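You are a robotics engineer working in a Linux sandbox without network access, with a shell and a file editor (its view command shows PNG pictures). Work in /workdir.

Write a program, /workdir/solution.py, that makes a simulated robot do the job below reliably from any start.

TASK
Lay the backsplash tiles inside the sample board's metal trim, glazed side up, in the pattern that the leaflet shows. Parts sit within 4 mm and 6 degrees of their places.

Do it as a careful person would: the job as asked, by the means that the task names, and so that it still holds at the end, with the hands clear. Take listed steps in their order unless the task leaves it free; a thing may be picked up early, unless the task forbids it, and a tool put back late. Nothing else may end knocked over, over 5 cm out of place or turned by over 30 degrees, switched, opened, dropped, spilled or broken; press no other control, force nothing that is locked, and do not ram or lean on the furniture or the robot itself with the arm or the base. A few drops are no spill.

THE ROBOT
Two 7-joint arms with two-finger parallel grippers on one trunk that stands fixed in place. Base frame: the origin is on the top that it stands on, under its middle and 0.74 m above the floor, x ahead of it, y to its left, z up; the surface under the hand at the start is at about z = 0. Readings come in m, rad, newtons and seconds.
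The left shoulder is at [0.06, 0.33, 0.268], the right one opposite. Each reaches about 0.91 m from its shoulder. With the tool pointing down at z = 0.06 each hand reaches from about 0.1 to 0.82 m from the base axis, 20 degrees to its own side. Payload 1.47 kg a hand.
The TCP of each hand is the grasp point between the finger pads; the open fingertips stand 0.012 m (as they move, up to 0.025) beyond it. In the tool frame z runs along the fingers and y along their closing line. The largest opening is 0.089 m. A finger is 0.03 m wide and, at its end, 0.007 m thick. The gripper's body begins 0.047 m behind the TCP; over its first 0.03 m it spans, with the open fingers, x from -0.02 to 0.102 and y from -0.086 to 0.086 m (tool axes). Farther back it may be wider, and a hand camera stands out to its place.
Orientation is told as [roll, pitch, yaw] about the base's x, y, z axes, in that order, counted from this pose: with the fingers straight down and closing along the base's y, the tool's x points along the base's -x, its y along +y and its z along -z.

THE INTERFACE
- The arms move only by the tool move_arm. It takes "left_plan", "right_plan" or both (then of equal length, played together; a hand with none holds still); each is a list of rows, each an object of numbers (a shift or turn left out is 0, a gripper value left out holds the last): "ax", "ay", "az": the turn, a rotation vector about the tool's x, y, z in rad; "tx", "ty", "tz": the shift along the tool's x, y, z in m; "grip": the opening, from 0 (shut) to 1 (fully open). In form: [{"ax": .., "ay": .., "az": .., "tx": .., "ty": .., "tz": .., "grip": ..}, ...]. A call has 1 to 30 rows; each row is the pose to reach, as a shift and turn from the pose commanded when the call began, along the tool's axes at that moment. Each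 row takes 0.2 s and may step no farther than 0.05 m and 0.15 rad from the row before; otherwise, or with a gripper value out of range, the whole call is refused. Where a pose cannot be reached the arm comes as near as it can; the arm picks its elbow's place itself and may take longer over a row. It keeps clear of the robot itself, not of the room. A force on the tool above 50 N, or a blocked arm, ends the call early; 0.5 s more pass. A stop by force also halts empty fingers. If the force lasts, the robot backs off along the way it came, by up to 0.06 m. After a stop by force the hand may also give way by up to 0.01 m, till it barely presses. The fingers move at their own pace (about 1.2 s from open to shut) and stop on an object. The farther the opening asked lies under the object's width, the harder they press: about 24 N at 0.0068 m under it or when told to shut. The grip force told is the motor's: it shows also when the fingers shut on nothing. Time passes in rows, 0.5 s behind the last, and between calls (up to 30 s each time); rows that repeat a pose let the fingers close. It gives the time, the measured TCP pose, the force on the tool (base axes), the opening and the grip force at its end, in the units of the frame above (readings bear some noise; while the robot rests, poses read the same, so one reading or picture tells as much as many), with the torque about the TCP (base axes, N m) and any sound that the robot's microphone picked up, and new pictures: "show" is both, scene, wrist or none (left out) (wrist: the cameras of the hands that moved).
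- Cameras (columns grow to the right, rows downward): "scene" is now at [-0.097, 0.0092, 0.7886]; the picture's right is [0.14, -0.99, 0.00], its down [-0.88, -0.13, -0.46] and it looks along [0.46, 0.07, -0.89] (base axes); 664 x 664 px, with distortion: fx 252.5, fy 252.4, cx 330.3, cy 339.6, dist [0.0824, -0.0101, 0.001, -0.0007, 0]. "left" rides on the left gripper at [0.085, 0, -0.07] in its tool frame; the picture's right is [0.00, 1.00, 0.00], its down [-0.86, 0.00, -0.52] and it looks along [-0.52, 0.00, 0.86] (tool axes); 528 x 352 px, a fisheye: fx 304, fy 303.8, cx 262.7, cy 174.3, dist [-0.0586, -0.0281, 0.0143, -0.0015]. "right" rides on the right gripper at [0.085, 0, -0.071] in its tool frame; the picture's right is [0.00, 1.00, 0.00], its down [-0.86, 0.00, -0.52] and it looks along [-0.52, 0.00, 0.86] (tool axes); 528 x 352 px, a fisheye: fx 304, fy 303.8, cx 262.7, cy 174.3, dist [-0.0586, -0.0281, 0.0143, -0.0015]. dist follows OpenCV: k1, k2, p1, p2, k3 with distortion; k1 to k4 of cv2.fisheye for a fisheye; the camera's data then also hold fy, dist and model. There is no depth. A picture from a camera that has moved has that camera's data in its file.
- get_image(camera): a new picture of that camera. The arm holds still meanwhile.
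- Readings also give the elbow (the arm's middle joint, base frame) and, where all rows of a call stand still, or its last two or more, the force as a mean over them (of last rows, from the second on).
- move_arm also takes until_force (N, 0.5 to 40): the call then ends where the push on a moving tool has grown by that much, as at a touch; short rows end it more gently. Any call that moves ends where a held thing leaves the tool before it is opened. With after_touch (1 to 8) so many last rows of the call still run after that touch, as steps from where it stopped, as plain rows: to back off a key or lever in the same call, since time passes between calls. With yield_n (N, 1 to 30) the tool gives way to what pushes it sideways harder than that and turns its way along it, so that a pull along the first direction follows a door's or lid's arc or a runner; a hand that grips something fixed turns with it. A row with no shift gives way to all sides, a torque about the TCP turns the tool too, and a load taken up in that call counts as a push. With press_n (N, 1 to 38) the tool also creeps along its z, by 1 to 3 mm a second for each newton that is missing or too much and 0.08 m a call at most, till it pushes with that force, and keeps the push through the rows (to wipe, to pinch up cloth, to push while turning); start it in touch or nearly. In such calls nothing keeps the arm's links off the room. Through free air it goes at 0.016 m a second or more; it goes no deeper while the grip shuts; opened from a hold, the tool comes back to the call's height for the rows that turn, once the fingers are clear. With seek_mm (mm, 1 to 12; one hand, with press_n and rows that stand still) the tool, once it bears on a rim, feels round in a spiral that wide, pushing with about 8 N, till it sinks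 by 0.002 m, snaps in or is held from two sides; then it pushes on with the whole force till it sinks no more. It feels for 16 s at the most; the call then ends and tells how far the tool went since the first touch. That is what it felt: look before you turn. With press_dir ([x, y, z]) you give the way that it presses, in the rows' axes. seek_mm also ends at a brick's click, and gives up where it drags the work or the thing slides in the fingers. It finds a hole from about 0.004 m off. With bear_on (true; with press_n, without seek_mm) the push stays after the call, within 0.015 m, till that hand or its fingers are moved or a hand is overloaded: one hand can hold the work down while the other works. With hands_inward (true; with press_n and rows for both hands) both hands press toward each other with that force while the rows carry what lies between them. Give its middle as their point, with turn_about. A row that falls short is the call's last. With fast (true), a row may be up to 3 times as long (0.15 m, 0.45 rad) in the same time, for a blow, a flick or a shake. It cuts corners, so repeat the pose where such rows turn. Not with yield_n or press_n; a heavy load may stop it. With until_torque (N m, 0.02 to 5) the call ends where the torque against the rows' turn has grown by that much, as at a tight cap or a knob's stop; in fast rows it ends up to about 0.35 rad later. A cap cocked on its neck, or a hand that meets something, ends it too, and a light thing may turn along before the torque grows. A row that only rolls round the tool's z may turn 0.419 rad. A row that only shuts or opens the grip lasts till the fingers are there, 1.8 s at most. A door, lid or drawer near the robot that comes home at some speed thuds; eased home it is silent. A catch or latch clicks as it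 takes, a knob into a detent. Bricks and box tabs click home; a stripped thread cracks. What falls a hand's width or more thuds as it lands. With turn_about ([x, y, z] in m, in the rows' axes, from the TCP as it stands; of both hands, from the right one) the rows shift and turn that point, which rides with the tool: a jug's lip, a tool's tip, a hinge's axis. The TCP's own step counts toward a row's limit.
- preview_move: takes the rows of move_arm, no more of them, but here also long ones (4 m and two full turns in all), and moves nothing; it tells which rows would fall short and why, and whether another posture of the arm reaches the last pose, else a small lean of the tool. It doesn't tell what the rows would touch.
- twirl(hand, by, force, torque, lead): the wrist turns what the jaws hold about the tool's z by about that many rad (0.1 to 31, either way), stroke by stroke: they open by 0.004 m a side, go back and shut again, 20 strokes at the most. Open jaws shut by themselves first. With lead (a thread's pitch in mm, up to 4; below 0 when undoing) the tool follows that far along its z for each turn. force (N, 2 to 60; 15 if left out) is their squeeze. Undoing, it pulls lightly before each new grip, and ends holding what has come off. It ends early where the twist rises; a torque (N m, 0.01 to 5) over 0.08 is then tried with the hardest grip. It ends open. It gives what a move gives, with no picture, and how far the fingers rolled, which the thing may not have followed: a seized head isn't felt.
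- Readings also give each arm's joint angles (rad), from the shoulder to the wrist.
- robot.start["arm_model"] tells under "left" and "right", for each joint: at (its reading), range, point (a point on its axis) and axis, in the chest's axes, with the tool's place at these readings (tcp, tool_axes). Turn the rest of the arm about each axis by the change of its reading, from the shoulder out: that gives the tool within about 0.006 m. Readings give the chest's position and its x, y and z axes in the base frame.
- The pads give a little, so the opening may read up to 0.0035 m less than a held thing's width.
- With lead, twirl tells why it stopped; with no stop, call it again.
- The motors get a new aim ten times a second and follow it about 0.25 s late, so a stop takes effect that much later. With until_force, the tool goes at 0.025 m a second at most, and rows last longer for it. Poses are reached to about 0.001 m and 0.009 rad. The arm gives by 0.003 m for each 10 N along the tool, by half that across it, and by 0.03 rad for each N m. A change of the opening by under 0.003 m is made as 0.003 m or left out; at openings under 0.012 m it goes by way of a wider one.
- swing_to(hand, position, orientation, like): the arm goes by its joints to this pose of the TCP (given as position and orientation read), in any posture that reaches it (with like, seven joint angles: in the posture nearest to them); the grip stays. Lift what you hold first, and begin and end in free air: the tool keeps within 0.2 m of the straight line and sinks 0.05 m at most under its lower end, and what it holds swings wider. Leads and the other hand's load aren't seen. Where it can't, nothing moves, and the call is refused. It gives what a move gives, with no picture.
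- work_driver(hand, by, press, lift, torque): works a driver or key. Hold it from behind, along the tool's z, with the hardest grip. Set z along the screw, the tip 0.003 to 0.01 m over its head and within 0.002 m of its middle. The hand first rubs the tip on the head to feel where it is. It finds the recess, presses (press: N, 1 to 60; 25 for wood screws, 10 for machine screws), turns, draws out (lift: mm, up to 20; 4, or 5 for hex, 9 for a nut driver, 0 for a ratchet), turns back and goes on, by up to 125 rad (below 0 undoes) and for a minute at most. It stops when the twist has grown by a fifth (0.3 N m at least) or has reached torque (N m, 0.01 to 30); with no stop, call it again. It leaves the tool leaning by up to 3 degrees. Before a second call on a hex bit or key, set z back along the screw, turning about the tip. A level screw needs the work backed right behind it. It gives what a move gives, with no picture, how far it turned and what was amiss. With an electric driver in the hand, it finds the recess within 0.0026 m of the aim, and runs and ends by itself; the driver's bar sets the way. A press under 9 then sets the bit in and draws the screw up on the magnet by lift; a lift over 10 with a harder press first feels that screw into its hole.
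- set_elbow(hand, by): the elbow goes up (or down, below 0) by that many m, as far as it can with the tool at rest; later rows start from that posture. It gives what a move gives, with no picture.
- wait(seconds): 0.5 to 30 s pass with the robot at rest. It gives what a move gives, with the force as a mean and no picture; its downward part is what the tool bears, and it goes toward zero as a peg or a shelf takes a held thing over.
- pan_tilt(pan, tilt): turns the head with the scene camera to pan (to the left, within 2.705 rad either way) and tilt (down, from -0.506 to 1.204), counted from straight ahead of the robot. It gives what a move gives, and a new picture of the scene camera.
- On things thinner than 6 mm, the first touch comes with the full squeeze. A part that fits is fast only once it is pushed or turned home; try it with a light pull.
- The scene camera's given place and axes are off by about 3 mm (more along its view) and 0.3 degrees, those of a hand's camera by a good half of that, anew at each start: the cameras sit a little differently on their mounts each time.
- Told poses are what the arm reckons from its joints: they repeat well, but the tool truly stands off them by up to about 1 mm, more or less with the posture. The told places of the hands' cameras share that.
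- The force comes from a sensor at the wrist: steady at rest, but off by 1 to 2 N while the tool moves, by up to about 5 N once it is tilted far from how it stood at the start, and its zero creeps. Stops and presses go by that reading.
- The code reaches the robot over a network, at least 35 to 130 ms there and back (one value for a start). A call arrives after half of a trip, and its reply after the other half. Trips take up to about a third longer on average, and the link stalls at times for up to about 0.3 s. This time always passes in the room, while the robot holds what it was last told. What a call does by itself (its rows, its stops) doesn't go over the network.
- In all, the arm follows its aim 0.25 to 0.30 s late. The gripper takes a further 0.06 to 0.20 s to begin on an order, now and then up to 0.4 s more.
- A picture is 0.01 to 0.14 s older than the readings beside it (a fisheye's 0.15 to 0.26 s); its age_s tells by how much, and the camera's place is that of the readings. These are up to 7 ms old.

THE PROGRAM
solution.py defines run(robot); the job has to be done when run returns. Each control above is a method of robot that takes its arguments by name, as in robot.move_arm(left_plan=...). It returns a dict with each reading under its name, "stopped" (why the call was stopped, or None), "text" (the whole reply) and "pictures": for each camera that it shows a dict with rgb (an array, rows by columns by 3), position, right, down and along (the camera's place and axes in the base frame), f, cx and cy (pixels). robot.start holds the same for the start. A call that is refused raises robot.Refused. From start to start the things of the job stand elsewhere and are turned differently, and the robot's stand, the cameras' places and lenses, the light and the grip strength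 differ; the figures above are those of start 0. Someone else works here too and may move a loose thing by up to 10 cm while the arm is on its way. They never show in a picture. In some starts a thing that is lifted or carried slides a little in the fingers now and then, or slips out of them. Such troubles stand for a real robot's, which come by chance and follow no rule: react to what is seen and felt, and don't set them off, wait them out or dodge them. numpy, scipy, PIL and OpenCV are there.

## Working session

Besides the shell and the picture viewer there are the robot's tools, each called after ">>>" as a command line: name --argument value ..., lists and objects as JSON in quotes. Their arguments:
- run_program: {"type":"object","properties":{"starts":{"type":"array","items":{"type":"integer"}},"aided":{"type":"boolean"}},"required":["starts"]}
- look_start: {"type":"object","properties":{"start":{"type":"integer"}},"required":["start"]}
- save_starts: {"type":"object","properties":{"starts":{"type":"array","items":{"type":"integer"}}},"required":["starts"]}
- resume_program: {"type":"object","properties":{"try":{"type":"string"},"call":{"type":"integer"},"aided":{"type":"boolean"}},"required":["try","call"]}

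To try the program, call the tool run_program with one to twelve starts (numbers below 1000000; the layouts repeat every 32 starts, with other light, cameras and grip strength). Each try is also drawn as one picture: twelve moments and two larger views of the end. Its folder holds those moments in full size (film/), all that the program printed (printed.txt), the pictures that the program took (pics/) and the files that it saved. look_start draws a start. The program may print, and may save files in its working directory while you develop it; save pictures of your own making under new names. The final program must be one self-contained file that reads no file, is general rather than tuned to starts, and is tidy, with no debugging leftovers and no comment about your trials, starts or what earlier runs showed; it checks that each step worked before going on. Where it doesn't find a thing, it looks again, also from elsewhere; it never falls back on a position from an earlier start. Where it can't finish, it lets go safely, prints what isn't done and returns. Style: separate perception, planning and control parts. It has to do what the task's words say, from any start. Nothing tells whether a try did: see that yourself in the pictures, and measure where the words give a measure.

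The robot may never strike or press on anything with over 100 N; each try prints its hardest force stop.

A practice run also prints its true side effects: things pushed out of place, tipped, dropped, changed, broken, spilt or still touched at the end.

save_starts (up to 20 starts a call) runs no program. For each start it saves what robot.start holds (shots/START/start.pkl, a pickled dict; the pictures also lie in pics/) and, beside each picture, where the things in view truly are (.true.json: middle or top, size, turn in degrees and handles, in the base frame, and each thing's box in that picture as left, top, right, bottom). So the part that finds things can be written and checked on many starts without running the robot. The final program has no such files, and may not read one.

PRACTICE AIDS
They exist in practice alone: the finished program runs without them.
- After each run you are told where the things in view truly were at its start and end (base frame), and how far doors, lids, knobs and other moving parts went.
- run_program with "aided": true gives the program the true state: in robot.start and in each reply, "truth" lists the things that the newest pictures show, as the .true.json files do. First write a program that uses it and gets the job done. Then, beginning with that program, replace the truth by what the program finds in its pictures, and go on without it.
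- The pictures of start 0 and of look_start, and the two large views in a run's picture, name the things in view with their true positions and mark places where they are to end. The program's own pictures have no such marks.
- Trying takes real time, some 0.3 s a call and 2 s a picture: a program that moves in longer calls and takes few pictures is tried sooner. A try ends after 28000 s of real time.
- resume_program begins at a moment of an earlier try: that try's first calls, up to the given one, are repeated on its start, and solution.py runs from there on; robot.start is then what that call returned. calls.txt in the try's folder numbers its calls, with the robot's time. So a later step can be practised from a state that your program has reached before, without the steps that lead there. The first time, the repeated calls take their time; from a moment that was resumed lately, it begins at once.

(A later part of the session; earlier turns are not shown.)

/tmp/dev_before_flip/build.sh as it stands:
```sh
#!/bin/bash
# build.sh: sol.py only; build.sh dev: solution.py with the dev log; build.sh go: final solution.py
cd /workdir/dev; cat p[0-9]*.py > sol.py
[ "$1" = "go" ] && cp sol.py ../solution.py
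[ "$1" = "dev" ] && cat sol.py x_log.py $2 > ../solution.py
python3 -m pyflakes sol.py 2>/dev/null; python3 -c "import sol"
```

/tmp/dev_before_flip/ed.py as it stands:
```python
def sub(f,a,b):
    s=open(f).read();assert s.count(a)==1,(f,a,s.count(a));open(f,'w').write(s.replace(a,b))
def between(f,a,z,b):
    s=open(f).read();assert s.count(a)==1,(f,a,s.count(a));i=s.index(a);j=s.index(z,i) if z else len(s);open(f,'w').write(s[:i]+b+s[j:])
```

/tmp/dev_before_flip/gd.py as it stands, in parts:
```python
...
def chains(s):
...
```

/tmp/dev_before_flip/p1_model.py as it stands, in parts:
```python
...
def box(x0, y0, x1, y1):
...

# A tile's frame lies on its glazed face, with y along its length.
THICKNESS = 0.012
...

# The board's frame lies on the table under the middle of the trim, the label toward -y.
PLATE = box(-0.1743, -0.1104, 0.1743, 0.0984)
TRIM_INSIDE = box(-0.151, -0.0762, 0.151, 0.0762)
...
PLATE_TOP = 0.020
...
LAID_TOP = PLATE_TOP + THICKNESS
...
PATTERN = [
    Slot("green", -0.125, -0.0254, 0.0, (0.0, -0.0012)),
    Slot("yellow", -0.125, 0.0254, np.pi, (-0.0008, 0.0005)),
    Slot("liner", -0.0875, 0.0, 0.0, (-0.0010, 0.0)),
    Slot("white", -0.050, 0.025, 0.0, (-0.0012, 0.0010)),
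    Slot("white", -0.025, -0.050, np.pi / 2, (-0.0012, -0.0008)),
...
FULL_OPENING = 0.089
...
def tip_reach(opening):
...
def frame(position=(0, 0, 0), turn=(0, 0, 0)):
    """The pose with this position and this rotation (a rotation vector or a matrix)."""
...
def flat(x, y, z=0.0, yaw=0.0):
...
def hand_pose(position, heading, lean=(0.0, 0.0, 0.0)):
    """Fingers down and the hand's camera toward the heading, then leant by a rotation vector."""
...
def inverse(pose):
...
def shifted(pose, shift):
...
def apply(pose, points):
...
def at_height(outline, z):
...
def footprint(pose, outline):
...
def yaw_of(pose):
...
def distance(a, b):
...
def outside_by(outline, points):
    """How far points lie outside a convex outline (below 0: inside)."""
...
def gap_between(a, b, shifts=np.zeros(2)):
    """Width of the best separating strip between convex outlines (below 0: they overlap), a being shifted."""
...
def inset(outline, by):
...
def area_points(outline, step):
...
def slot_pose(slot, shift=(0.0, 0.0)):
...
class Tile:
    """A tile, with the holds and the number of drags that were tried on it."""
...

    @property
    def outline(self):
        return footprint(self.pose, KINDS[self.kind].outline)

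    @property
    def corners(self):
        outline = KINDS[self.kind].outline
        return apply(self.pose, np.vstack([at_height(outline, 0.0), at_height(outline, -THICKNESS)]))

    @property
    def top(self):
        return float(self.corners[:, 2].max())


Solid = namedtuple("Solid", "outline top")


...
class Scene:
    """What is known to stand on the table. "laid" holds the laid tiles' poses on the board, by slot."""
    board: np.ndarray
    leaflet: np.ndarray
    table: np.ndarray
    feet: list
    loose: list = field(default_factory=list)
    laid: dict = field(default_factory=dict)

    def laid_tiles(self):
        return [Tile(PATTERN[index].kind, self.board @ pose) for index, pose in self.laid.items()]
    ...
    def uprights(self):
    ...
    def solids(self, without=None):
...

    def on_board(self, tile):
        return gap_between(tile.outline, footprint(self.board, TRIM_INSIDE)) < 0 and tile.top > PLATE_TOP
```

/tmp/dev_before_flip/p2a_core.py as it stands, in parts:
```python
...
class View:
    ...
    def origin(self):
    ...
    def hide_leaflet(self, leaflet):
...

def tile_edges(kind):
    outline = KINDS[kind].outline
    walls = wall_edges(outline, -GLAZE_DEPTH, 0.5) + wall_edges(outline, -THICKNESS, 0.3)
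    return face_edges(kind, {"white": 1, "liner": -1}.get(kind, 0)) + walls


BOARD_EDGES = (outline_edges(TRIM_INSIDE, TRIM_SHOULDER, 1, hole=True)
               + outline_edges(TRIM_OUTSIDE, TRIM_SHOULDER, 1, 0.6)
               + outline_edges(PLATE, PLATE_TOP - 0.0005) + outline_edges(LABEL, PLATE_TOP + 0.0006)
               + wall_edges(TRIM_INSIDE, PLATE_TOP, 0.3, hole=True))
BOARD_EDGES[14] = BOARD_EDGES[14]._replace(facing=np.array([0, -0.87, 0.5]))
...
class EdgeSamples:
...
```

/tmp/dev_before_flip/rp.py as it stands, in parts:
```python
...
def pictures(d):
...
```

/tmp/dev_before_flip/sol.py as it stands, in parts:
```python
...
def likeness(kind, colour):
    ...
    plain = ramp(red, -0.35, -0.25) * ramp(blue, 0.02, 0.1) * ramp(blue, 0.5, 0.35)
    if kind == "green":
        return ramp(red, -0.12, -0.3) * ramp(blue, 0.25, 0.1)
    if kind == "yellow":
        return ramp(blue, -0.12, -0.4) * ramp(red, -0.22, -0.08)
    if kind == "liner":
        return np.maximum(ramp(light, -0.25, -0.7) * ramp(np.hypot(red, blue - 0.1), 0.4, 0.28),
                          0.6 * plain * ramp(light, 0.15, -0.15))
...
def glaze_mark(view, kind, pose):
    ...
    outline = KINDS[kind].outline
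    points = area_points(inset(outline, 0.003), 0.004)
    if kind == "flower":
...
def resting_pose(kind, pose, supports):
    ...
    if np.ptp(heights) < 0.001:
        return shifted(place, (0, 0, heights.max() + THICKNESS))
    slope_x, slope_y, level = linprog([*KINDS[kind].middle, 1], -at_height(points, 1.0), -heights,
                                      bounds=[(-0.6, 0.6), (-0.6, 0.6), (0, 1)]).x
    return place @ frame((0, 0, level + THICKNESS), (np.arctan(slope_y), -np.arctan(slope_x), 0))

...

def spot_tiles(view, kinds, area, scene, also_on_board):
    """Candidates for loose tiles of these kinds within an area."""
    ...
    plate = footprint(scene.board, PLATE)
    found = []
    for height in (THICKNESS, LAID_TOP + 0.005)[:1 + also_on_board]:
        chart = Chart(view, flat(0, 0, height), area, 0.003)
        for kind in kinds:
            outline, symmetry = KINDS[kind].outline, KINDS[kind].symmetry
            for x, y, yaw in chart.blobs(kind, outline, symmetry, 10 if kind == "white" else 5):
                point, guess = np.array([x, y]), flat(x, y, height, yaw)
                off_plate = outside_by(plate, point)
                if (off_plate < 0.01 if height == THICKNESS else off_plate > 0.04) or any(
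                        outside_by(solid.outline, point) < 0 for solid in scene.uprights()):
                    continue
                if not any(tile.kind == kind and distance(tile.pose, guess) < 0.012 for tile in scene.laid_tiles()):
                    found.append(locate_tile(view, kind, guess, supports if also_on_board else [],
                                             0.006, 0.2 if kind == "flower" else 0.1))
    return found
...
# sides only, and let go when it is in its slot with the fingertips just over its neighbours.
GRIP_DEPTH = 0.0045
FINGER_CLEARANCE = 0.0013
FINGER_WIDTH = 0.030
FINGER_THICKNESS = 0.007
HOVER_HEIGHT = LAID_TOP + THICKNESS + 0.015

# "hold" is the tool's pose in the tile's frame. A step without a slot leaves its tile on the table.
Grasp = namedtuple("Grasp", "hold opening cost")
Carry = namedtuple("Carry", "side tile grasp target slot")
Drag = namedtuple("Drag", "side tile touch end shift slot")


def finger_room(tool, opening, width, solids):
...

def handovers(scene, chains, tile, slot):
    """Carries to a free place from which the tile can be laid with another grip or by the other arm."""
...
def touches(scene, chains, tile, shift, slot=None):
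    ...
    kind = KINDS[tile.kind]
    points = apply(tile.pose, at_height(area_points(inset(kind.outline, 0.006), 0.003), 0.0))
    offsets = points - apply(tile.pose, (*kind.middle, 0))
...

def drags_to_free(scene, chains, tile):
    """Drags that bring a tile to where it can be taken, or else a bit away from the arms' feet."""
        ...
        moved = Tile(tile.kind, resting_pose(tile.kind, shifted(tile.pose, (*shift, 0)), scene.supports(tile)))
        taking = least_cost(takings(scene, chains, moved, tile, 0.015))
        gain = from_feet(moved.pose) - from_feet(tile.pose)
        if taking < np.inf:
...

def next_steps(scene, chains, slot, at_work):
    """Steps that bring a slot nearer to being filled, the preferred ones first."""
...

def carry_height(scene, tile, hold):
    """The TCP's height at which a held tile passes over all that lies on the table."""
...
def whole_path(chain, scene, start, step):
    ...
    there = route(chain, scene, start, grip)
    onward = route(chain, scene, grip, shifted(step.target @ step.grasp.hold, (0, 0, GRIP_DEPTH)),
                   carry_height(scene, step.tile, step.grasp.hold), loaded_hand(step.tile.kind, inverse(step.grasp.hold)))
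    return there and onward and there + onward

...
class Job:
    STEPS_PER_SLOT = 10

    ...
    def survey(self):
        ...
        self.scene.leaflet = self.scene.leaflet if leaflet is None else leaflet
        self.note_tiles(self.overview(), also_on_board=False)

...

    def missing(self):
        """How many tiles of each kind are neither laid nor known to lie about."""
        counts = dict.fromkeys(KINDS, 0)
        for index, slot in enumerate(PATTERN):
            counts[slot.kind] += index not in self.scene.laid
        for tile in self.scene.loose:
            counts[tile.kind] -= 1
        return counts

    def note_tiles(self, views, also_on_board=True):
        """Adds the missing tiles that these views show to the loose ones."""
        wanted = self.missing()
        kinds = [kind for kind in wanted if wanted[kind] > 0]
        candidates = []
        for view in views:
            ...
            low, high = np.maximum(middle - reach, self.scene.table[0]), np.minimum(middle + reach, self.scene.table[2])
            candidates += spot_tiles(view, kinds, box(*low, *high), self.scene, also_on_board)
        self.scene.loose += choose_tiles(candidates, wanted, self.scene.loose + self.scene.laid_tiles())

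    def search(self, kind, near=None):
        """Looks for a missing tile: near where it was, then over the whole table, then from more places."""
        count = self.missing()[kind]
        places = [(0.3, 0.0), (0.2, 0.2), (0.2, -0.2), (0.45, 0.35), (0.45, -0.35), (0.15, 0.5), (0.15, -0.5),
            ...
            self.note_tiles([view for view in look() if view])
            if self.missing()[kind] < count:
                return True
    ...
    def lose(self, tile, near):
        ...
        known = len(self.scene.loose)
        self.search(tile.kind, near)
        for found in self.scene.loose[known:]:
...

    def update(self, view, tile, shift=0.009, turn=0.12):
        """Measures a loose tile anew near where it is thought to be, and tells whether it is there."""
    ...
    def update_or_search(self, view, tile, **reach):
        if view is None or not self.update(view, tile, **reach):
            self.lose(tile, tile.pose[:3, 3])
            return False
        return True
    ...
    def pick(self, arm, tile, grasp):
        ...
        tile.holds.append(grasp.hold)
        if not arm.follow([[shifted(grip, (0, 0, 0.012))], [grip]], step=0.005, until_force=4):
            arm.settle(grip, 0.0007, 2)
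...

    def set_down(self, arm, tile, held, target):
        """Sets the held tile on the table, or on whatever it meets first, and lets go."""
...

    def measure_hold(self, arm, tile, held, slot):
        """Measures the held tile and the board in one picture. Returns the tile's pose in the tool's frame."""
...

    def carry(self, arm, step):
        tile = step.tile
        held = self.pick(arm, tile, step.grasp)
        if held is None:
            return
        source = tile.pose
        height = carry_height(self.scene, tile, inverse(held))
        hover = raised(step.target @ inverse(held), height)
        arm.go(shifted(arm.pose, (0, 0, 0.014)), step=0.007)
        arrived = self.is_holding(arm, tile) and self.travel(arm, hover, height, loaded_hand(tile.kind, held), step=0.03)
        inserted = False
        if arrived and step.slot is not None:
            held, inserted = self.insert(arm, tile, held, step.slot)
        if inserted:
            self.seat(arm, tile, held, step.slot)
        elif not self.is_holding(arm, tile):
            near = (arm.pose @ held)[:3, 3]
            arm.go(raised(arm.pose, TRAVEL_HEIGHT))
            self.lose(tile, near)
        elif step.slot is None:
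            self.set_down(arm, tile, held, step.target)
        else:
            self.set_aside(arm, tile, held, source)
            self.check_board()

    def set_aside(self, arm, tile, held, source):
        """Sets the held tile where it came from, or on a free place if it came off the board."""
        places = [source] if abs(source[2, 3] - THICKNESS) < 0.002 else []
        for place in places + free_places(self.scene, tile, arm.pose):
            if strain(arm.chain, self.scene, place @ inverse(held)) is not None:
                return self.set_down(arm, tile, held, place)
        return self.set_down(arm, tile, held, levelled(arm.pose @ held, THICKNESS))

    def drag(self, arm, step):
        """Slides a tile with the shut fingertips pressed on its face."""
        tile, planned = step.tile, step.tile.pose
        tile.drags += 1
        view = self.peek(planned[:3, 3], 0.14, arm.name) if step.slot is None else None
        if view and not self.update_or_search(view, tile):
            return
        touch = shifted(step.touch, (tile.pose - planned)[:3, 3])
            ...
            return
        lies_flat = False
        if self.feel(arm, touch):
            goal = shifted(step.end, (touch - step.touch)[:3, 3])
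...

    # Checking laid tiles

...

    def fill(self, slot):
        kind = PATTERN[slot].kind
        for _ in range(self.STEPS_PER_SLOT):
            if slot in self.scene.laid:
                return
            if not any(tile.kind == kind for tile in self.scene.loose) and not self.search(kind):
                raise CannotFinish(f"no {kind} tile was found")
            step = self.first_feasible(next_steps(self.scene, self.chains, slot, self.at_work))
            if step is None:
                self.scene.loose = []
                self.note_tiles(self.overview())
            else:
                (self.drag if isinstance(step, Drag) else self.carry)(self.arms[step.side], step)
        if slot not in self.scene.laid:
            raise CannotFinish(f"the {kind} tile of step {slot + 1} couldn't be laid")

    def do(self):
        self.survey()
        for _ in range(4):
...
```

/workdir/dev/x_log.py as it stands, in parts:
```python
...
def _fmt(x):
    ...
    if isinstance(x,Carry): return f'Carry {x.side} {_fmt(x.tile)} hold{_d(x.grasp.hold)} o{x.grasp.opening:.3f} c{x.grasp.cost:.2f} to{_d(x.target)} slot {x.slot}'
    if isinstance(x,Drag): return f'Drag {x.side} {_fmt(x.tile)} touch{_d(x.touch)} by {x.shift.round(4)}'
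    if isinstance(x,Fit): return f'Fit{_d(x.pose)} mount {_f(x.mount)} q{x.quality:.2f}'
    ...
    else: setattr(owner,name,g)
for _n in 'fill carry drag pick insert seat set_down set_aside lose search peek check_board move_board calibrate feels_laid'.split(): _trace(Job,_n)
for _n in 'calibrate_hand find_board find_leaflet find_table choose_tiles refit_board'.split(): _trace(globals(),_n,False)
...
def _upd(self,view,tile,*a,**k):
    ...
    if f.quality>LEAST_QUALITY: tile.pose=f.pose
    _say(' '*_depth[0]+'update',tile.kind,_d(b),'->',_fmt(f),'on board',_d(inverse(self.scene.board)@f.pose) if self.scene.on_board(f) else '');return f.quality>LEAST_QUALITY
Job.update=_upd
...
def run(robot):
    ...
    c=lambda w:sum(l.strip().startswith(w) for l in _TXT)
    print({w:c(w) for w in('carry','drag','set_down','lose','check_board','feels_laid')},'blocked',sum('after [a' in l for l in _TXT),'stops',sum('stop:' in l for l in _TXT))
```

```bash
cd /workdir/dev && python3 - <<'E'
from ed import *
f='p1_model.py'
between(f,"# A tile's frame lies on its glazed face","# The board's frame lies",'''# A kind is a tile in one way of lying. Its frame is on the upper face, with y along its length.
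THICKNESS = 0.012
GLAZE_DEPTH = 0.009
EASED_BY = (0.0003, 0.0008)
FACE_UP, FACE_DOWN, ON_EDGE = "face up", "face down", "on edge"
Kind = namedtuple("Kind", "glaze outline middle width grips symmetry lie height", defaults=(FACE_UP, THICKNESS))
ANGLED = np.array([[-0.0245, -0.0491], [0.0245, -0.0491], [0.0245, 0.0491], [-0.0245, 0.0001]])
GLAZES = {kind.glaze: kind for kind in (
    Kind("green", ANGLED, (0.0027, -0.0109), 0.049, (-0.016, -0.026, -0.007, -0.001), 1),
    Kind("yellow", ANGLED, (0.0027, -0.0109), 0.049, (-0.016, -0.026, -0.007, -0.001), 1),
    Kind("liner", box(-0.012, -0.0745, 0.012, 0.0745), (0, 0), 0.024, (0, 0.015, -0.015, 0.03, -0.03), 2),
    Kind("white", box(-0.0245, -0.0495, 0.0245, 0.0495), (0, 0), 0.049, (0, 0.012, -0.012, 0.024, -0.024), 2),
    Kind("flower", box(-0.0245, -0.0245, 0.0245, 0.0245), (0, 0), 0.049, (0,), 4))}


def face_down(kind):
    """The same tile turned over, with two grips that lie side by side where its sides are parallel."""
    parallel = np.sort(kind.outline[:, 1])[1:3].mean()
    return kind._replace(outline=kind.outline[::-1] * (-1, 1), middle=(-kind.middle[0], kind.middle[1]),
                         grips=(parallel + 0.018, parallel - 0.018), lie=FACE_DOWN)


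KINDS = {**GLAZES, **{f"{glaze} {FACE_DOWN}": face_down(kind) for glaze, kind in GLAZES.items()},
         f"liner {ON_EDGE}": Kind("liner", box(-0.0048, -0.0745, 0.0048, 0.0745), (0, 0), THICKNESS, (), 2,
                                  ON_EDGE, 0.024)}

''')
sub(f,'''    @property
    def outline(self):
        return footprint(self.pose''','''    @property
    def glaze(self):
        return KINDS[self.kind].glaze

    @property
    def lie(self):
        return KINDS[self.kind].lie

    @property
    def outline(self):
        return footprint(self.pose''')
sub(f,'''        outline = KINDS[self.kind].outline
        return apply(self.pose, np.vstack([at_height(outline, 0.0), at_height(outline, -THICKNESS)]))
''','''        kind = KINDS[self.kind]
        return apply(self.pose, np.vstack([at_height(kind.outline, 0.0), at_height(kind.outline, -kind.height)]))
''')
sub(f,'''        return float(self.corners[:, 2].max())
''','''        return float(self.corners[:, 2].max())

    def lies_on(self, other):
        return gap_between(self.outline, other.outline) < -0.002 and self.top > other.top + 0.005
''')
sub(f,'''    """What is known to stand on the table. "laid" holds the laid tiles' poses on the board, by slot."""
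''','''    """What is known to stand on the table.

    "laid" holds the laid tiles' poses on the board, by slot. "refuted" lists tiles that weren't
    there on a closer look.
    """
''')
sub(f,'''    laid: dict = field(default_factory=dict)
''','''    laid: dict = field(default_factory=dict)
    refuted: list = field(default_factory=list)
''')
sub(f,'''

    def on_board(self, tile):
        return gap_between(tile.outline, footprint(self.board, TRIM_INSIDE)) < 0 and tile.top > PLATE_TOP
''','\n')

f='p2a_core.py'
between(f,"def tile_edges(kind):","BOARD_EDGES = (",'''def tile_edges(kind):
    """The edges of the upper face, those where the walls' colour changes, and those at the bottom."""
    shape = KINDS[kind]
    change = {FACE_UP: GLAZE_DEPTH, FACE_DOWN: THICKNESS - GLAZE_DEPTH, ON_EDGE: shape.height}[shape.lie]
    brighter = 0 if shape.lie == FACE_DOWN else {"white": 1, "liner": -1}.get(shape.glaze, 0)
    return (face_edges(kind, brighter) + wall_edges(shape.outline, -change, 0.5)
            + wall_edges(shape.outline, -shape.height, 0.3))


''')

f='p2b_find.py'
sub(f,'''    if kind == "green":
''','''    if kind.endswith(FACE_DOWN):
        return ramp(red + 0.45 * blue, 0.02, 0.05) * ramp(np.abs(blue), 0.16, 0.08) * ramp(light, -0.7, -0.5)
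    if kind == "green":
''')
sub(f,'''    if kind == "liner":
        return np.max''','''    if kind.startswith("liner"):
        return np.max''')
sub(f,"points = area_points(inset(outline, 0.003), 0.004)","points = area_points(inset(outline, 0.003), 0.004)")
sub(f,"return shifted(place, (0, 0, heights.max() + THICKNESS))","return shifted(place, (0, 0, heights.max() + KINDS[kind].height))")
sub(f,"frame((0, 0, level + THICKNESS), (np","frame((0, 0, level + KINDS[kind].height), (np")
between(f,"def spot_tiles(",None,'''def spot_tiles(view, kinds, area, scene, dropped):
    """Candidates for loose tiles of these kinds within an area. Dropped ones may lie on anything."""
    plate, fixed = footprint(scene.board, PLATE), replace(scene, loose=[]).supports()
    layers = [(THICKNESS, fixed * dropped, lambda tile: outside_by(plate, tile.pose[:2, 3]) > 0.01),
              (2 * THICKNESS, scene.supports(), lambda tile: any(map(tile.lies_on, scene.loose))),
              (LAID_TOP + 0.005, fixed, lambda tile: outside_by(plate, tile.pose[:2, 3]) < 0.04)]
    found = []
    for height, supports, is_possible in layers if dropped else layers[:1]:
        chart = Chart(view, flat(0, 0, height), area, 0.003)
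        for kind in kinds:
            shape = KINDS[kind]
            for x, y, yaw in chart.blobs(kind, shape.outline, shape.symmetry, 10 if kind == "white" else 5):
                guess = Tile(kind, flat(x, y, height, yaw))
                in_upright = any(outside_by(solid.outline, guess.pose[:2, 3]) < 0 for solid in scene.uprights())
                if is_possible(guess) and not in_upright and not any(
                        tile.glaze == guess.glaze and distance(tile.pose, guess.pose) < 0.012
                        for tile in scene.laid_tiles() + scene.loose):
                    found.append(locate_tile(view, kind, guess.pose, supports, 0.006, 0.1 + 0.1 * (shape.symmetry == 4)))
    for tile in found:
        tile.quality *= 0.7 ** sum(old.kind == tile.kind and np.linalg.norm((old.pose - tile.pose)[:3, 3]) < 0.008
                                   for old in scene.refuted)
    return found


def choose_tiles(candidates, wanted, known=()):
    """The best candidates that aren't each other or a known tile, no more of each glaze than wanted."""
    chosen = []
    for tile in sorted(candidates, key=lambda tile: -tile.quality):
        same = any(gap_between(tile.outline, other.outline) < -0.012 and abs(tile.top - other.top) < 0.007
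                   or tile.glaze == other.glaze and distance(tile.pose, other.pose) < 0.02
                   for other in [*chosen, *known])
        enough = sum(other.glaze == tile.glaze for other in chosen) >= wanted[tile.glaze]
        if tile.quality > LEAST_QUALITY and not same and not enough:
            chosen.append(tile)
    return chosen


''')

f='p3b_steps.py'
sub(f,"GRIP_DEPTH = 0.0045\n","GRIP_DEPTH = 0.0045\nDEEP_GRIP = 0.008\n")
sub(f,"HOVER_HEIGHT = LAID_TOP + THICKNESS + 0.015\n","""HOVER_HEIGHT = LAID_TOP + THICKNESS + 0.015

# A tile is turned over by passing it between the hands, which face each other with level fingers.
MEETING_HEIGHT = 0.15
TO_LEVEL = frame(turn=(0, np.pi / 2, 0))
TO_OTHER_FACE = frame((0, 0, -THICKNESS), (0, np.pi, 0))
""")
sub(f,'''Drag = namedtuple("Drag", "side tile touch end shift slot")
''','''Drag = namedtuple("Drag", "side tile touch end shift slot")
Turnover = namedtuple("Turnover", "side tile grasp")
''')
sub(f,'''    found = []
    for heading in np.pi / 2 * np.array((1, -1, 0, 2) if kind.symmetry == 4 else (1, -1)):
        for along in kind.grips:
            hold = hand_pose((0, along, tip_reach(kind.width) - GRIP_DEPTH), heading)
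            clear = hand_room(scene, tile.pose @ hold)
            for play in (0.014, 0.008) if clear > 0.004 else ():
                room = finger_room(tile.pose @ hold, kind.width + play, kind.width, solids)
                if room > least_room:
                    cost = (15 * abs(along - kind.grips[0]) + 40 * (0.014 - play) + 60 * max(0, 0.007 - room)
                            + 25 * max(0, 0.02 - clear) + sum(np.allclose(hold, old) for old in tile.holds))
                    found.append(Grasp(hold, kind.width + play, cost))
                    break
    return found
''','''    height = tip_reach(kind.width) - (GRIP_DEPTH if kind.lie == FACE_UP else DEEP_GRIP)
    found = []
    for quarter, heading, along in product(range(1 + (kind.symmetry == 4)), (np.pi / 2, -np.pi / 2), kind.grips):
        hold = flat(0, 0, 0, quarter * np.pi / 2) @ hand_pose((0, along, height), heading)
        clear = hand_room(scene, tile.pose @ hold)
        for play in (0.014, 0.008) if clear > 0.004 else ():
            room = finger_room(tile.pose @ hold, kind.width + play, kind.width, solids)
            if room > least_room:
                cost = (15 * abs(along - kind.grips[0]) + 40 * (0.014 - play) + 60 * max(0, 0.007 - room)
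                        + 25 * max(0, 0.02 - clear) + sum(np.allclose(hold, old) for old in tile.holds))
                found.append(Grasp(hold, kind.width + play, cost))
                break
    return found
''')
sub(f,"def handovers(scene, chains, tile, slot):","def relays(scene, chains, tile, slot):")
sub(f,"area_points(inset(kind.outline, 0.006), 0.003)","area_points(inset(kind.outline, min(0.006, kind.width / 3)), 0.003)")
sub(f,'''        taking = least_cost(takings(scene, chains, moved, tile, 0.015))
''','''        taking = least_cost(topplings(scene, chains, moved, tile) if tile.lie == ON_EDGE
                            else takings(scene, chains, moved, tile, 0.015))
''')
sub(f,"def drags_to_free(",'''def topplings(scene, chains, tile, without):
    """Drags that roll a tile from its edge onto a face, the fingertips on the front half of its top."""
    options = []
    for sign, heading, (side, chain) in product((1, -1), (np.pi / 2, -np.pi / 2), chains.items()):
        shift = sign * 0.04 * tile.pose[:2, 0]
        fallen = Tile(tile.glaze, shifted(tile.pose, (*shift / 2, 0)))
        room = min(gap_between(fallen.outline, solid.outline) for solid in scene.solids(without)
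                   if solid.top > tile.corners[:, 2].min() + 0.003)
        point = apply(tile.pose, (sign * (FINGER_THICKNESS + 0.001), 0, 0))
        touch = hand_pose(point + (0, 0, tip_reach(0.0)), yaw_of(tile.pose) + heading)
        end = shifted(touch, (*shift, 0))
        strains = [strain(chain, scene, tool) for tool in (touch, end)]
        if room > 0.012 and None not in strains:
            options.append((sum(strains) + 20 * max(0, 0.03 - room), Drag(side, tile, touch, end, shift, None)))
    return options


def offer_pose(scene, chain, held):
    """Where a hand holds a tile out to the other one: between the arms, fingers level and the camera on top."""
    poses = [hand_pose((x, 0.02 * chain.side, MEETING_HEIGHT - held[0, 3]), -chain.side * np.pi / 2) @ TO_LEVEL
             for x in (0.36, 0.32, 0.28)]
    return max(poses, key=lambda pose: min(0.07, hand_room(scene, pose)))


def counter_grip(kind, held):
    """The grip on a held tile from its other face, beside the fingers that hold it, in their tool's frame."""
    x, _, z = apply(held, (0, np.mean(KINDS[kind].grips), -THICKNESS))
    return frame((2 * x, 0, z + tip_reach(KINDS[kind].width) - DEEP_GRIP), (np.pi, 0, 0))


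def drags_to_free(''')
between(f,"def next_steps(","def carry_height(",'''def rightings(scene, chains, tile):
    """Steps toward bringing a tile's glazed side up."""
    if tile.lie == ON_EDGE:
        yield from cheapest(topplings(scene, chains, tile, tile), 6)
    else:
        yield from cheapest([(cost, Turnover(side, tile, grasp))
                             for cost, side, grasp in takings(scene, chains, tile, tile)], 6)
    yield from drags_to_free(scene, chains, tile)


def next_steps(scene, chains, slot, at_work):
    """Steps that bring a slot nearer to being filled, the preferred ones first. Dropped tiles come first."""
    glaze = PATTERN[slot].kind
    place = scene.board @ slot_pose(PATTERN[slot])
    tiles = [tile for tile in scene.loose if tile.glaze == glaze]
    tiles = [tile for tile in tiles if tile.lie != FACE_UP or tile.top > THICKNESS + 0.004] or tiles
    for tile in sorted(scene.loose, key=lambda tile: -tile.top):
        in_slot = tile not in tiles and gap_between(tile.outline, Tile(glaze, place).outline) < 0
        in_the_way = in_slot or tile not in tiles and any(map(tile.lies_on, tiles))
        if tile.lie != FACE_UP and (in_the_way or tile in tiles):
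            yield from rightings(scene, chains, tile)
            return
        if in_the_way:
            yield from relays(scene, chains, tile, [other.kind for other in PATTERN].index(tile.glaze))
            yield from drags_to_free(scene, chains, tile)
            return
    slides = []
    for tile in tiles:
        shift, turn = misplacement(slot, inverse(scene.board) @ tile.pose)
        if shift < 0.03 and turn < 0.12:
            slides += cheapest(touches(scene, chains, tile, (scene.board @ seat_pose(slot) - tile.pose)[:2, 3], slot), 9)
    if slides and slides[0].tile.drags < 2:
        yield from slides
    yield from cheapest([option for tile in tiles for option in
                         carries(scene, chains, tile, takings(scene, chains, tile, tile), place, slot, at_work)], 10)
    for tile in tiles:
        yield from relays(scene, chains, tile, slot)
    yield from slides
    for tile in sorted(tiles, key=lambda tile: (tile.drags, -min(np.linalg.norm(tile.pose[:2, 3] - scene.feet, axis=1)))):
        yield from drags_to_free(scene, chains, tile)


''')
sub(f,'''    onward = route(chain, scene, grip, shifted(step.target @ step.grasp.hold, (0, 0, GRIP_DEPTH)),
                   carry_height(scene, step.tile, step.grasp.hold), loaded_hand(step.tile.kind, inverse(step.grasp.hold)))
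''','''    held = inverse(step.grasp.hold)
    if isinstance(step, Turnover):
        goal = offer_pose(scene, chain, held) @ inverse(TO_LEVEL)
    else:
        goal = shifted(step.target @ step.grasp.hold, (0, 0, GRIP_DEPTH))
    onward = route(chain, scene, grip, goal, carry_height(scene, step.tile, step.grasp.hold),
                   loaded_hand(step.tile.kind, held))
''')

f='p4b_job.py'
sub(f,"STEPS_PER_SLOT = 10","STEPS_PER_SLOT = 16")
sub(f,"self.note_tiles(self.overview(), also_on_board=False)","self.note_tiles(self.overview(), dropped=False)")
between(f,"    def missing(self):","        candidates = []",'''    def missing(self):
        """How many tiles of each glaze are neither laid nor known to lie about."""
        counts = dict.fromkeys(GLAZES, 0)
        for index, slot in enumerate(PATTERN):
            counts[slot.kind] += index not in self.scene.laid
        for tile in self.scene.loose:
            counts[tile.glaze] -= 1
        return counts

    def note_tiles(self, views, dropped=True):
        """Adds the missing tiles that these views show to the loose ones. Dropped ones may lie in any way."""
        wanted = self.missing()
        kinds = [name for name, kind in (KINDS if dropped else GLAZES).items() if wanted[kind.glaze] > 0]
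''')
sub(f,"self.scene, also_on_board)","self.scene, dropped)")
sub(f,"def search(self, kind, near=None):","def search(self, glaze, near=None):")
sub(f,"count = self.missing()[kind]","count = self.missing()[glaze]")
sub(f,"if self.missing()[kind] < count:","if self.missing()[glaze] < count:")
sub(f,"self.search(tile.kind, near)","self.search(tile.glaze, near)")
sub(f,'''    def update(self, view''','''    def refute(self, tile):
        self.scene.refuted.append(tile)
        self.lose(tile, tile.pose[:3, 3])

    def review(self, point):
        """Looks whether the tiles around a point are still there, and whether missing ones have come."""
        view = self.peek(point, 0.2)
        if view:
            self.scene.loose = [tile for tile in self.scene.loose
                                if np.linalg.norm(tile.pose[:3, 3] - point) > 0.18 or self.update(view, tile)]
            self.note_tiles([view])

    def update(self, view''')
sub(f,'''            self.lose(tile, tile.pose[:3, 3])
            return False''','''            self.refute(tile)
            return False''')
between(f,"        if not arm.follow([[shifted(grip, (0, 0, 0.012))], [grip]]","    def set_down(",'''        if arm.follow([[shifted(grip, (0, 0, 0.012))], [grip]], step=0.005, until_force=4):
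            arm.go(look_pose(grip))
            self.review(tile.pose[:3, 3])
            return None
        arm.settle(grip, 0.0007, 2)
        arm.grip(0.0)
        if self.is_holding(arm, tile):
            error = apply(inverse(grip), arm.pose[:3, 3]) * (1, 0, 1)
            return inverse(grasp.hold @ frame(error))
        arm.grip(grasp.opening)
        arm.go(look_pose(grip))
        self.refute(tile)
        return None

    def bring(self, arm, tile, held, tool):
        """Lifts the gripped tile and takes the hand to a pose, or over it. Tells whether it came along."""
        height = carry_height(self.scene, tile, inverse(held))
        arm.go(raised(arm.pose, min(height, arm.pose[2, 3] + 0.014)), step=0.007)
        return self.is_holding(arm, tile) and self.travel(arm, raised(tool, height), height,
                                                          loaded_hand(tile.kind, held), step=0.03)

''')
between(f,"    def carry(self, arm, step):","    def drag(self",'''    def carry(self, arm, step):
        tile = step.tile
        held = self.pick(arm, tile, step.grasp)
        if held is None:
            return
        if step.slot is None:
            self.put_away(arm, tile, held, [step.target])
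            return
        source, inserted = tile.pose, False
        if self.bring(arm, tile, held, step.target @ inverse(held)):
            held, inserted = self.insert(arm, tile, held, step.slot)
        if inserted:
            self.seat(arm, tile, held, step.slot)
            return
        still_held = self.is_holding(arm, tile)
        self.put_away(arm, tile, held, [source] if abs(source[2, 3] - THICKNESS) < 0.002 else [])
        if still_held:
            self.check_board()

    def put_away(self, arm, tile, held, places=()):
        """Sets the held tile on one of these places, or on any free one. If it has slipped out, it is looked for."""
        if self.is_holding(arm, tile):
            place = next((place for place in [*places, *free_places(self.scene, tile, arm.pose)]
                          if strain(arm.chain, self.scene, place @ inverse(held)) is not None),
                         levelled(arm.pose @ held, THICKNESS))
            self.bring(arm, tile, held, place @ inverse(held))
            if self.is_holding(arm, tile):
                self.set_down(arm, tile, held, place)
                return
        near = (arm.pose @ held)[:3, 3]
        arm.go(raised(arm.pose, TRAVEL_HEIGHT))
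        self.lose(tile, near)

    def turn_over(self, arm, step):
        """Passes a tile that lies face down to the other hand, which sets it down glazed side up."""
        tile = step.tile
        held = self.pick(arm, tile, step.grasp)
        if held is None:
            return
        offer = offer_pose(self.scene, arm.chain, held)
        if self.bring(arm, tile, held, offer @ inverse(TO_LEVEL)):
            other = next(other for other in self.arms.values() if other is not arm)
            if not arm.go(offer) and self.take_over(other, arm, tile, held):
                held = inverse(other.pose) @ arm.pose @ held @ TO_OTHER_FACE
                tile.kind, tile.holds = tile.glaze, []
                self.back_out(arm)
                arm, self.at_work = other, other.name
            arm.go(upright(arm.pose))
        self.put_away(arm, tile, held)

    def take_over(self, taker, giver, tile, held):
        """Grips the tile that the other hand holds out, and tells whether that worked."""
        grip = giver.pose @ counter_grip(tile.kind, held)
        ready = grip @ flat(0, 0, -MEETING_DISTANCE)
        if self.travel(taker, upright(ready), opening=KINDS[tile.kind].width + 0.02):
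            if not (taker.follow([[ready], [grip @ flat(0, 0, -0.025)]]) or taker.go(grip, step=0.005, until_force=5)):
                taker.settle(grip, 0.0007, 2)
                taker.grip(0.0)
                if self.is_holding(taker, tile):
                    return True
            self.back_out(taker)
        return False

    def back_out(self, arm):
        """Opens a level hand, draws it away from the other one and parks it."""
        arm.grip(min(FULL_OPENING, arm.opening + 0.02))
        away = arm.pose @ flat(0, 0, -MEETING_DISTANCE)
        arm.follow([[away], [upright(away)]], step=0.02)
        self.park(arm)

''')
between(f,"    def set_down(self, arm","    def measure_hold(",'''    def set_down(self, arm, tile, held, place):
        """Lowers the held tile onto the table, or onto whatever it meets first, and lets go."""
        arm.go(place @ inverse(held), step=0.005, until_force=3)
        tile.pose = arm.pose @ held
        arm.grip(KINDS[tile.kind].width + 0.01)
        arm.go(raised(arm.pose, 0.13))
        tile.pose = resting_pose(tile.kind, tile.pose, self.scene.supports(tile))
        self.update_or_search(self.look(arm), tile)

''')
between(f,"        lies_flat = False\n        if self.feel(arm, touch):","    # Checking laid",'''        if not self.feel(arm, touch):
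            arm.go(shifted(arm.pose, (0, 0, 0.035)), step=0.015)
            self.refute(tile)
            return
        goal = shifted(step.end, (touch - step.touch)[:3, 3])
        arm.rub(goal)
        if step.slot is not None and not arm.touches_laid_face:
            arm.feel_round()
        tile.pose = shifted(tile.pose, (*(step.shift + (arm.pose - goal)[:2, 3]), 0))
        lies_flat = arm.touches_laid_face
        arm.go(shifted(arm.pose, (0, 0, 0.035)), step=0.015)
        self.take_stock(self.peek(tile.pose[:3, 3], 0.14, arm.name), tile, step.slot if lies_flat else None)

''')
between(f,"    def fill(self, slot):","    def do(self):",'''    def fill(self, slot):
        glaze = PATTERN[slot].kind
        actions = {Carry: self.carry, Drag: self.drag, Turnover: self.turn_over}
        for _ in range(self.STEPS_PER_SLOT):
            if slot in self.scene.laid:
                return
            if not any(tile.glaze == glaze for tile in self.scene.loose) and not self.search(glaze):
                raise CannotFinish(f"no {glaze} tile was found")
            step = self.first_feasible(next_steps(self.scene, self.chains, slot, self.at_work))
            if step is None:
                self.scene.loose = []
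                self.note_tiles(self.overview())
            else:
                actions[type(step)](self.arms[step.side], step)
        if slot not in self.scene.laid:
            raise CannotFinish(f"the {glaze} tile of step {slot + 1} couldn't be laid")

''')
f='p3b_steps.py'
sub(f,"MEETING_HEIGHT = 0.15\nTO_LEVEL = frame(turn=(0, np.pi / 2, 0))\n","MEETING_HEIGHT = 0.15\nMEETING_DISTANCE = 0.15\nTO_LEVEL = frame(turn=(0, np.pi / 2, 0))\n")
sub(f,"def counter_grip(",'''def upright(tool):
    """The pose with the fingers down, for a hand that is pitched toward its camera."""
    x, y, _ = tool[:3, 1]
    return hand_pose(tool[:3, 3], np.arctan2(y, x) + np.pi / 2)


def counter_grip(''')
sub(f,"offer_pose(scene, chain, held) @ inverse(TO_LEVEL)","upright(offer_pose(scene, chain, held))")
sub('p4b_job.py',"offer @ inverse(TO_LEVEL)","upright(offer)")
f='x_log.py'
sub(f,"seat set_down set_aside lose","seat set_down put_away turn_over take_over review refute lose")
sub(f,"    if isinstance(x,Drag):","    if isinstance(x,Turnover): return f'Turnover {x.side} {_fmt(x.tile)} hold{_d(x.grasp.hold)}'\n    if isinstance(x,Drag):")
sub(f,"if self.scene.on_board(f) else ''","if outside_by(footprint(self.scene.board,TRIM_INSIDE),f.pose[:2,3])<0 else ''")
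sub(f,"'carry','drag','set_down','lose',","'carry','drag','turn_over','set_down','lose','review',")
E
./build.sh && python3 - <<'E'
import sys;sys.path.insert(0,'/workdir/dev')
from sol import *
for h in (0.3,2,-1.5):
    p=hand_pose((.3,.1,.2),h); print(np.abs(upright(p@TO_LEVEL)-p).max(),(p@TO_LEVEL)[:3,:3].round(2).T.tolist())
E
```

```text
0.0 [[0.0, 0.0, 1.0], [0.3, -0.96, 0.0], [0.96, 0.3, -0.0]]
0.0 [[-0.0, 0.0, 1.0], [0.91, 0.42, 0.0], [-0.42, 0.91, -0.0]]
0.0 [[0.0, -0.0, 1.0], [-1.0, -0.07, 0.0], [0.07, -1.0, -0.0]]
```

```bash
cd /workdir/dev && cat > sc.py <<'E'
"""scene of a run at a call number, parsed from the trace"""
from rp import *
def P4(m): x,y,z,a=map(float,m); return flat(x/1000,y/1000,z/1000,np.radians(a))
PAT=r'\(([-\d.]+) ([-\d.]+) ([-\d.]+) \| ([-\d.]+) t[\d.]+\)'
def scene_of(d,n):
    board=leaf=None;loose=None;laid={};cur=None
    for l in open(d+'/trace.txt'):
        s=l.strip();m=re.match(r'#(\d+)',s)
        if m and int(m[1])>=n: break
        if s.startswith(('refit_board','calibrate_hand')) and re.search(PAT,s): board=levelled(P4(re.search(PAT,s).groups()),0)
        if s.startswith('find_leaflet') and re.search(PAT,s): leaf=P4(re.search(PAT,s).groups())
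        if s.startswith('choose_tiles'): loose=(loose or [])+[Tile(m[0].strip(),P4(m[1:])) for m in re.findall(r'([a-z ]+)'+PAT,s.split('->')[1])]
        if s.startswith(('seat','lose')):
            m=re.search(r'(green|yellow|liner|white|flower)[a-z ]*'+PAT,s);t=min((t for t in loose if t.glaze==m[1]),key=lambda t:distance(t.pose,P4(m.groups()[1:])),default=None)
            if t: loose.remove(t)
            if s.startswith('seat'): k=int(s.split()[-1]);laid[k]=slot_pose(PATTERN[k])
    return Scene(board,leaf,box(-.06,-.62,.78,.62),[np.array([.06,.33]),np.array([.06,-.33])],loose,laid)
def wooded(d,n,P):
    v=view_of(d,n,P);first=min(k for k in P if P[k][0]==P[n][0]);w=view_of(d,first,P);v.wood=wood_colour(w);return v
def area(v,sc):
    reach = 0.1 + v.origin[2] * (0.85 if v.fisheye else 2.0)
    middle = (v.origin + v.pose[:3, 2] * v.origin[2] * 0.7)[:2]
    return box(*np.maximum(middle - reach, sc.table[0]),*np.minimum(middle + reach, sc.table[2]))
E
python3 - <<'E'
from sc import *
import time
for d,ns,g in (('../keep/r15/12',(110,112,113,120,156),'liner'),('../keep/r15/6',(70,72,73,77,90),'yellow')):
    P=pictures(d);sc=scene_of(d,ns[0])
    for n in ns:
        if n not in P: continue
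        v=wooded(d,n,P);v.hide_leaflet(sc.leaflet);t=time.time()
        c=spot_tiles(v,[k for k in KINDS if KINDS[k].glaze==g],area(v,sc),sc,True)
        print(d,n,P[n][0],'%.1fs'%(time.time()-t),[(t.kind,desc(t.pose),round(t.quality,2)) for t in sorted(c,key=lambda t:-t.quality)[:3] if t.quality>0.2])
E
```

```text
../keep/r15/12 110 left 1.3s [('liner face down', '(317.1 302.5 12.0 | 100.87 tilt 0.00)', 0.87), ('liner on edge', '(162.9 51.0 44.0 | 175.63 tilt 0.00)', 0.38), ('liner on edge', '(262.1 189.6 24.0 | 85.42 tilt 0.00)', 0.35)]
../keep/r15/12 112 scene 2.6s [('liner face down', '(321.4 303.2 12.0 | 101.37 tilt 0.00)', 0.78), ('liner on edge', '(342.4 -439.2 24.0 | 83.99 tilt 0.00)', 0.4), ('liner on edge', '(103.2 13.3 43.9 | 174.32 tilt 31.26)', 0.31)]
../keep/r15/12 113 left 1.0s [('liner face down', '(317.4 303.6 12.0 | 100.60 tilt 0.00)', 0.89), ('liner', '(199.1 190.3 12.0 | 86.37 tilt 0.00)', 0.28), ('liner on edge', '(323.3 326.6 24.0 | 103.11 tilt 0.00)', 0.27)]
../keep/r15/12 156 right 0.8s [('liner on edge', '(643.7 -259.6 24.0 | 89.91 tilt 0.00)', 0.45), ('liner', '(184.1 -164.1 12.0 | 86.01 tilt 0.00)', 0.4), ('liner on edge', '(218.4 -187.8 24.0 | 90.21 tilt 0.00)', 0.33)]
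../keep/r15/6 70 left 1.6s [('yellow', '(477.6 242.2 24.0 | -62.90 tilt 0.00)', 0.87), ('yellow', '(474.8 244.8 12.0 | -63.01 tilt 0.00)', 0.34)]
../keep/r15/6 72 scene 2.0s [('yellow', '(475.1 243.9 24.0 | -62.67 tilt 0.00)', 0.94), ('yellow', '(483.6 247.5 12.0 | -62.74 tilt 0.00)', 0.93), ('yellow', '(617.4 -232.9 24.0 | -76.30 tilt 0.00)', 0.9)]
../keep/r15/6 73 left 1.0s [('yellow', '(476.5 243.3 24.0 | -62.82 tilt 0.00)', 0.89), ('yellow', '(478.8 233.7 12.0 | -62.47 tilt 0.00)', 0.87)]
../keep/r15/6 77 left 1.6s [('yellow', '(477.9 242.0 24.0 | -62.75 tilt 0.00)', 0.88), ('yellow', '(482.4 254.7 12.0 | -62.94 tilt 0.00)', 0.7)]
../keep/r15/6 90 left 0.9s [('yellow', '(476.9 242.7 24.0 | -62.72 tilt 0.00)', 0.89), ('yellow', '(476.4 237.7 12.0 | -62.67 tilt 0.00)', 0.34)]
```

```bash
cd /workdir/dev && cat > x_flip.py <<'E'

# ---- experiment: make tiles lie face down / on edge, then let the pipeline recover them
_te,_lk=tile_edges,likeness
for _g,_k in list(GLAZES.items()):
    _TEST={}
def tile_edges(kind): return _te(kind.split('#')[0])
def likeness(kind,c): return _lk(kind.split('#')[0],c)
def _recover(self,glaze):
    acts={Carry:self.carry,Drag:self.drag,Turnover:self.turn_over}
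    for _ in range(5):
        odd=[t for t in self.scene.loose if t.lie!=FACE_UP]
        if not odd: break
        step=self.first_feasible(rightings(self.scene,self.chains,odd[0]))
        if step is None: print('no step');break
        acts[type(step)](self.arms[step.side],step)
    print(glaze,'recovered:',self.missing()[glaze]==0 and all(t.lie==FACE_UP for t in self.scene.loose),self.link.readings['time_s'])
def _spoil(self,glaze):
    KINDS[glaze+'#']=GLAZES[glaze]._replace(grips=face_down(GLAZES[glaze]).grips,lie=FACE_DOWN,glaze=glaze)
    for t in [t for t in self.scene.loose if t.kind==glaze]:
        t.kind=glaze+'#'
        step=self.first_feasible(cheapest([(c,Turnover(s,t,g)) for c,s,g in takings(self.scene,self.chains,t,t)],4))
        if step:
            upd=Job.update_or_search
            def after(job,view,tile,**k):
                if tile.kind==glaze:
                    del KINDS[glaze+'#'];job.lose(tile,tile.pose[:3,3]);return False
                return upd(job,view,tile,**k)
            Job.update_or_search=after
            self.turn_over(self.arms[step.side],step);Job.update_or_search=upd;break
        t.kind=glaze
    KINDS.pop(glaze+'#',None)
    for t in self.scene.loose: t.kind=t.kind.split('#')[0]
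    print(glaze,'spoilt:',[_fmt(t) for t in self.scene.loose if t.lie!=FACE_UP],self.link.readings['time_s'])
def _edge(self):
    for t in [t for t in self.scene.loose if t.kind=='liner']:
        ways=[w for w in takings(self.scene,self.chains,t,t) if abs(w[2].hold[1,3])>0.025 and inverse(w[2].hold)[0,3]<0]
        step=self.first_feasible(cheapest([(c,Turnover(s,t,g)) for c,s,g in ways],4))
        if step: break
    else: print('no edge step');return
    a=self.arms[step.side];b=next(o for o in self.arms.values() if o is not a)
    held=self.pick(a,t,step.grasp)
    if held is None: return
    s=a.chain.side;up=hand_pose((0.36,0.02*s,0.15),-s*np.pi/2)
    if not self.bring(a,t,held,up): self.put_away(a,t,held);return
    a.go(up@TO_LEVEL);a.go(up@TO_LEVEL@flat(0,0,0,-s*np.pi/2));a.settle(up@TO_LEVEL@flat(0,0,0,-s*np.pi/2))
    P=a.pose@held;c=apply(P,(0,0,-0.006));far=c-apply(a.pose,(0,0,held[2,3]+0.006));far/=np.linalg.norm(far)
    g=hand_pose(c+far*0.035+(0,0,0.012-0.012+0.025),np.arctan2(far[1],far[0]))
    self.travel(b,raised(g,0.26),0.26,opening=0.03);b.go(g,step=0.01);b.settle(g);b.grip(0.0);_say('edge grip',b.opening)
    hb=inverse(b.pose)@flat(*c[:2],c[2]+0.012,np.arctan2(far[1],far[0])+np.pi/2)
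    a.grip(0.045);a.go(a.pose@flat(0,0,-0.15));a.go(a.pose@flat(0,0,0,s*np.pi/2));a.go(upright(a.pose));self.park(a);self.at_work=b.name
    t.kind='liner on edge'
    place=next(p for p in free_places(self.scene,t,b.pose) if strain(b.chain,self.scene,p@inverse(hb)) is not None);place=shifted(place,(0,0,0.012))
    self.travel(b,raised(place@inverse(hb),0.1));b.go(place@inverse(hb),step=0.005,until_force=3);b.grip(0.03);b.go(raised(b.pose,0.13));self.look(b)
    self.overview()
    self.lose(t,place[:3,3]);print('edge:',_fmt(place),[_fmt(t) for t in self.scene.loose if t.lie!=FACE_UP])
def _do(self):
    self.survey()
    for g in WHAT:
        if g=='edge': _edge(self)
        else: _spoil(self,g)
        _recover(self,'liner' if g=='edge' else g)
Job.do=_do
WHAT=['white','edge']
E
./build.sh dev x_flip.py
```

```text
(no output)
```

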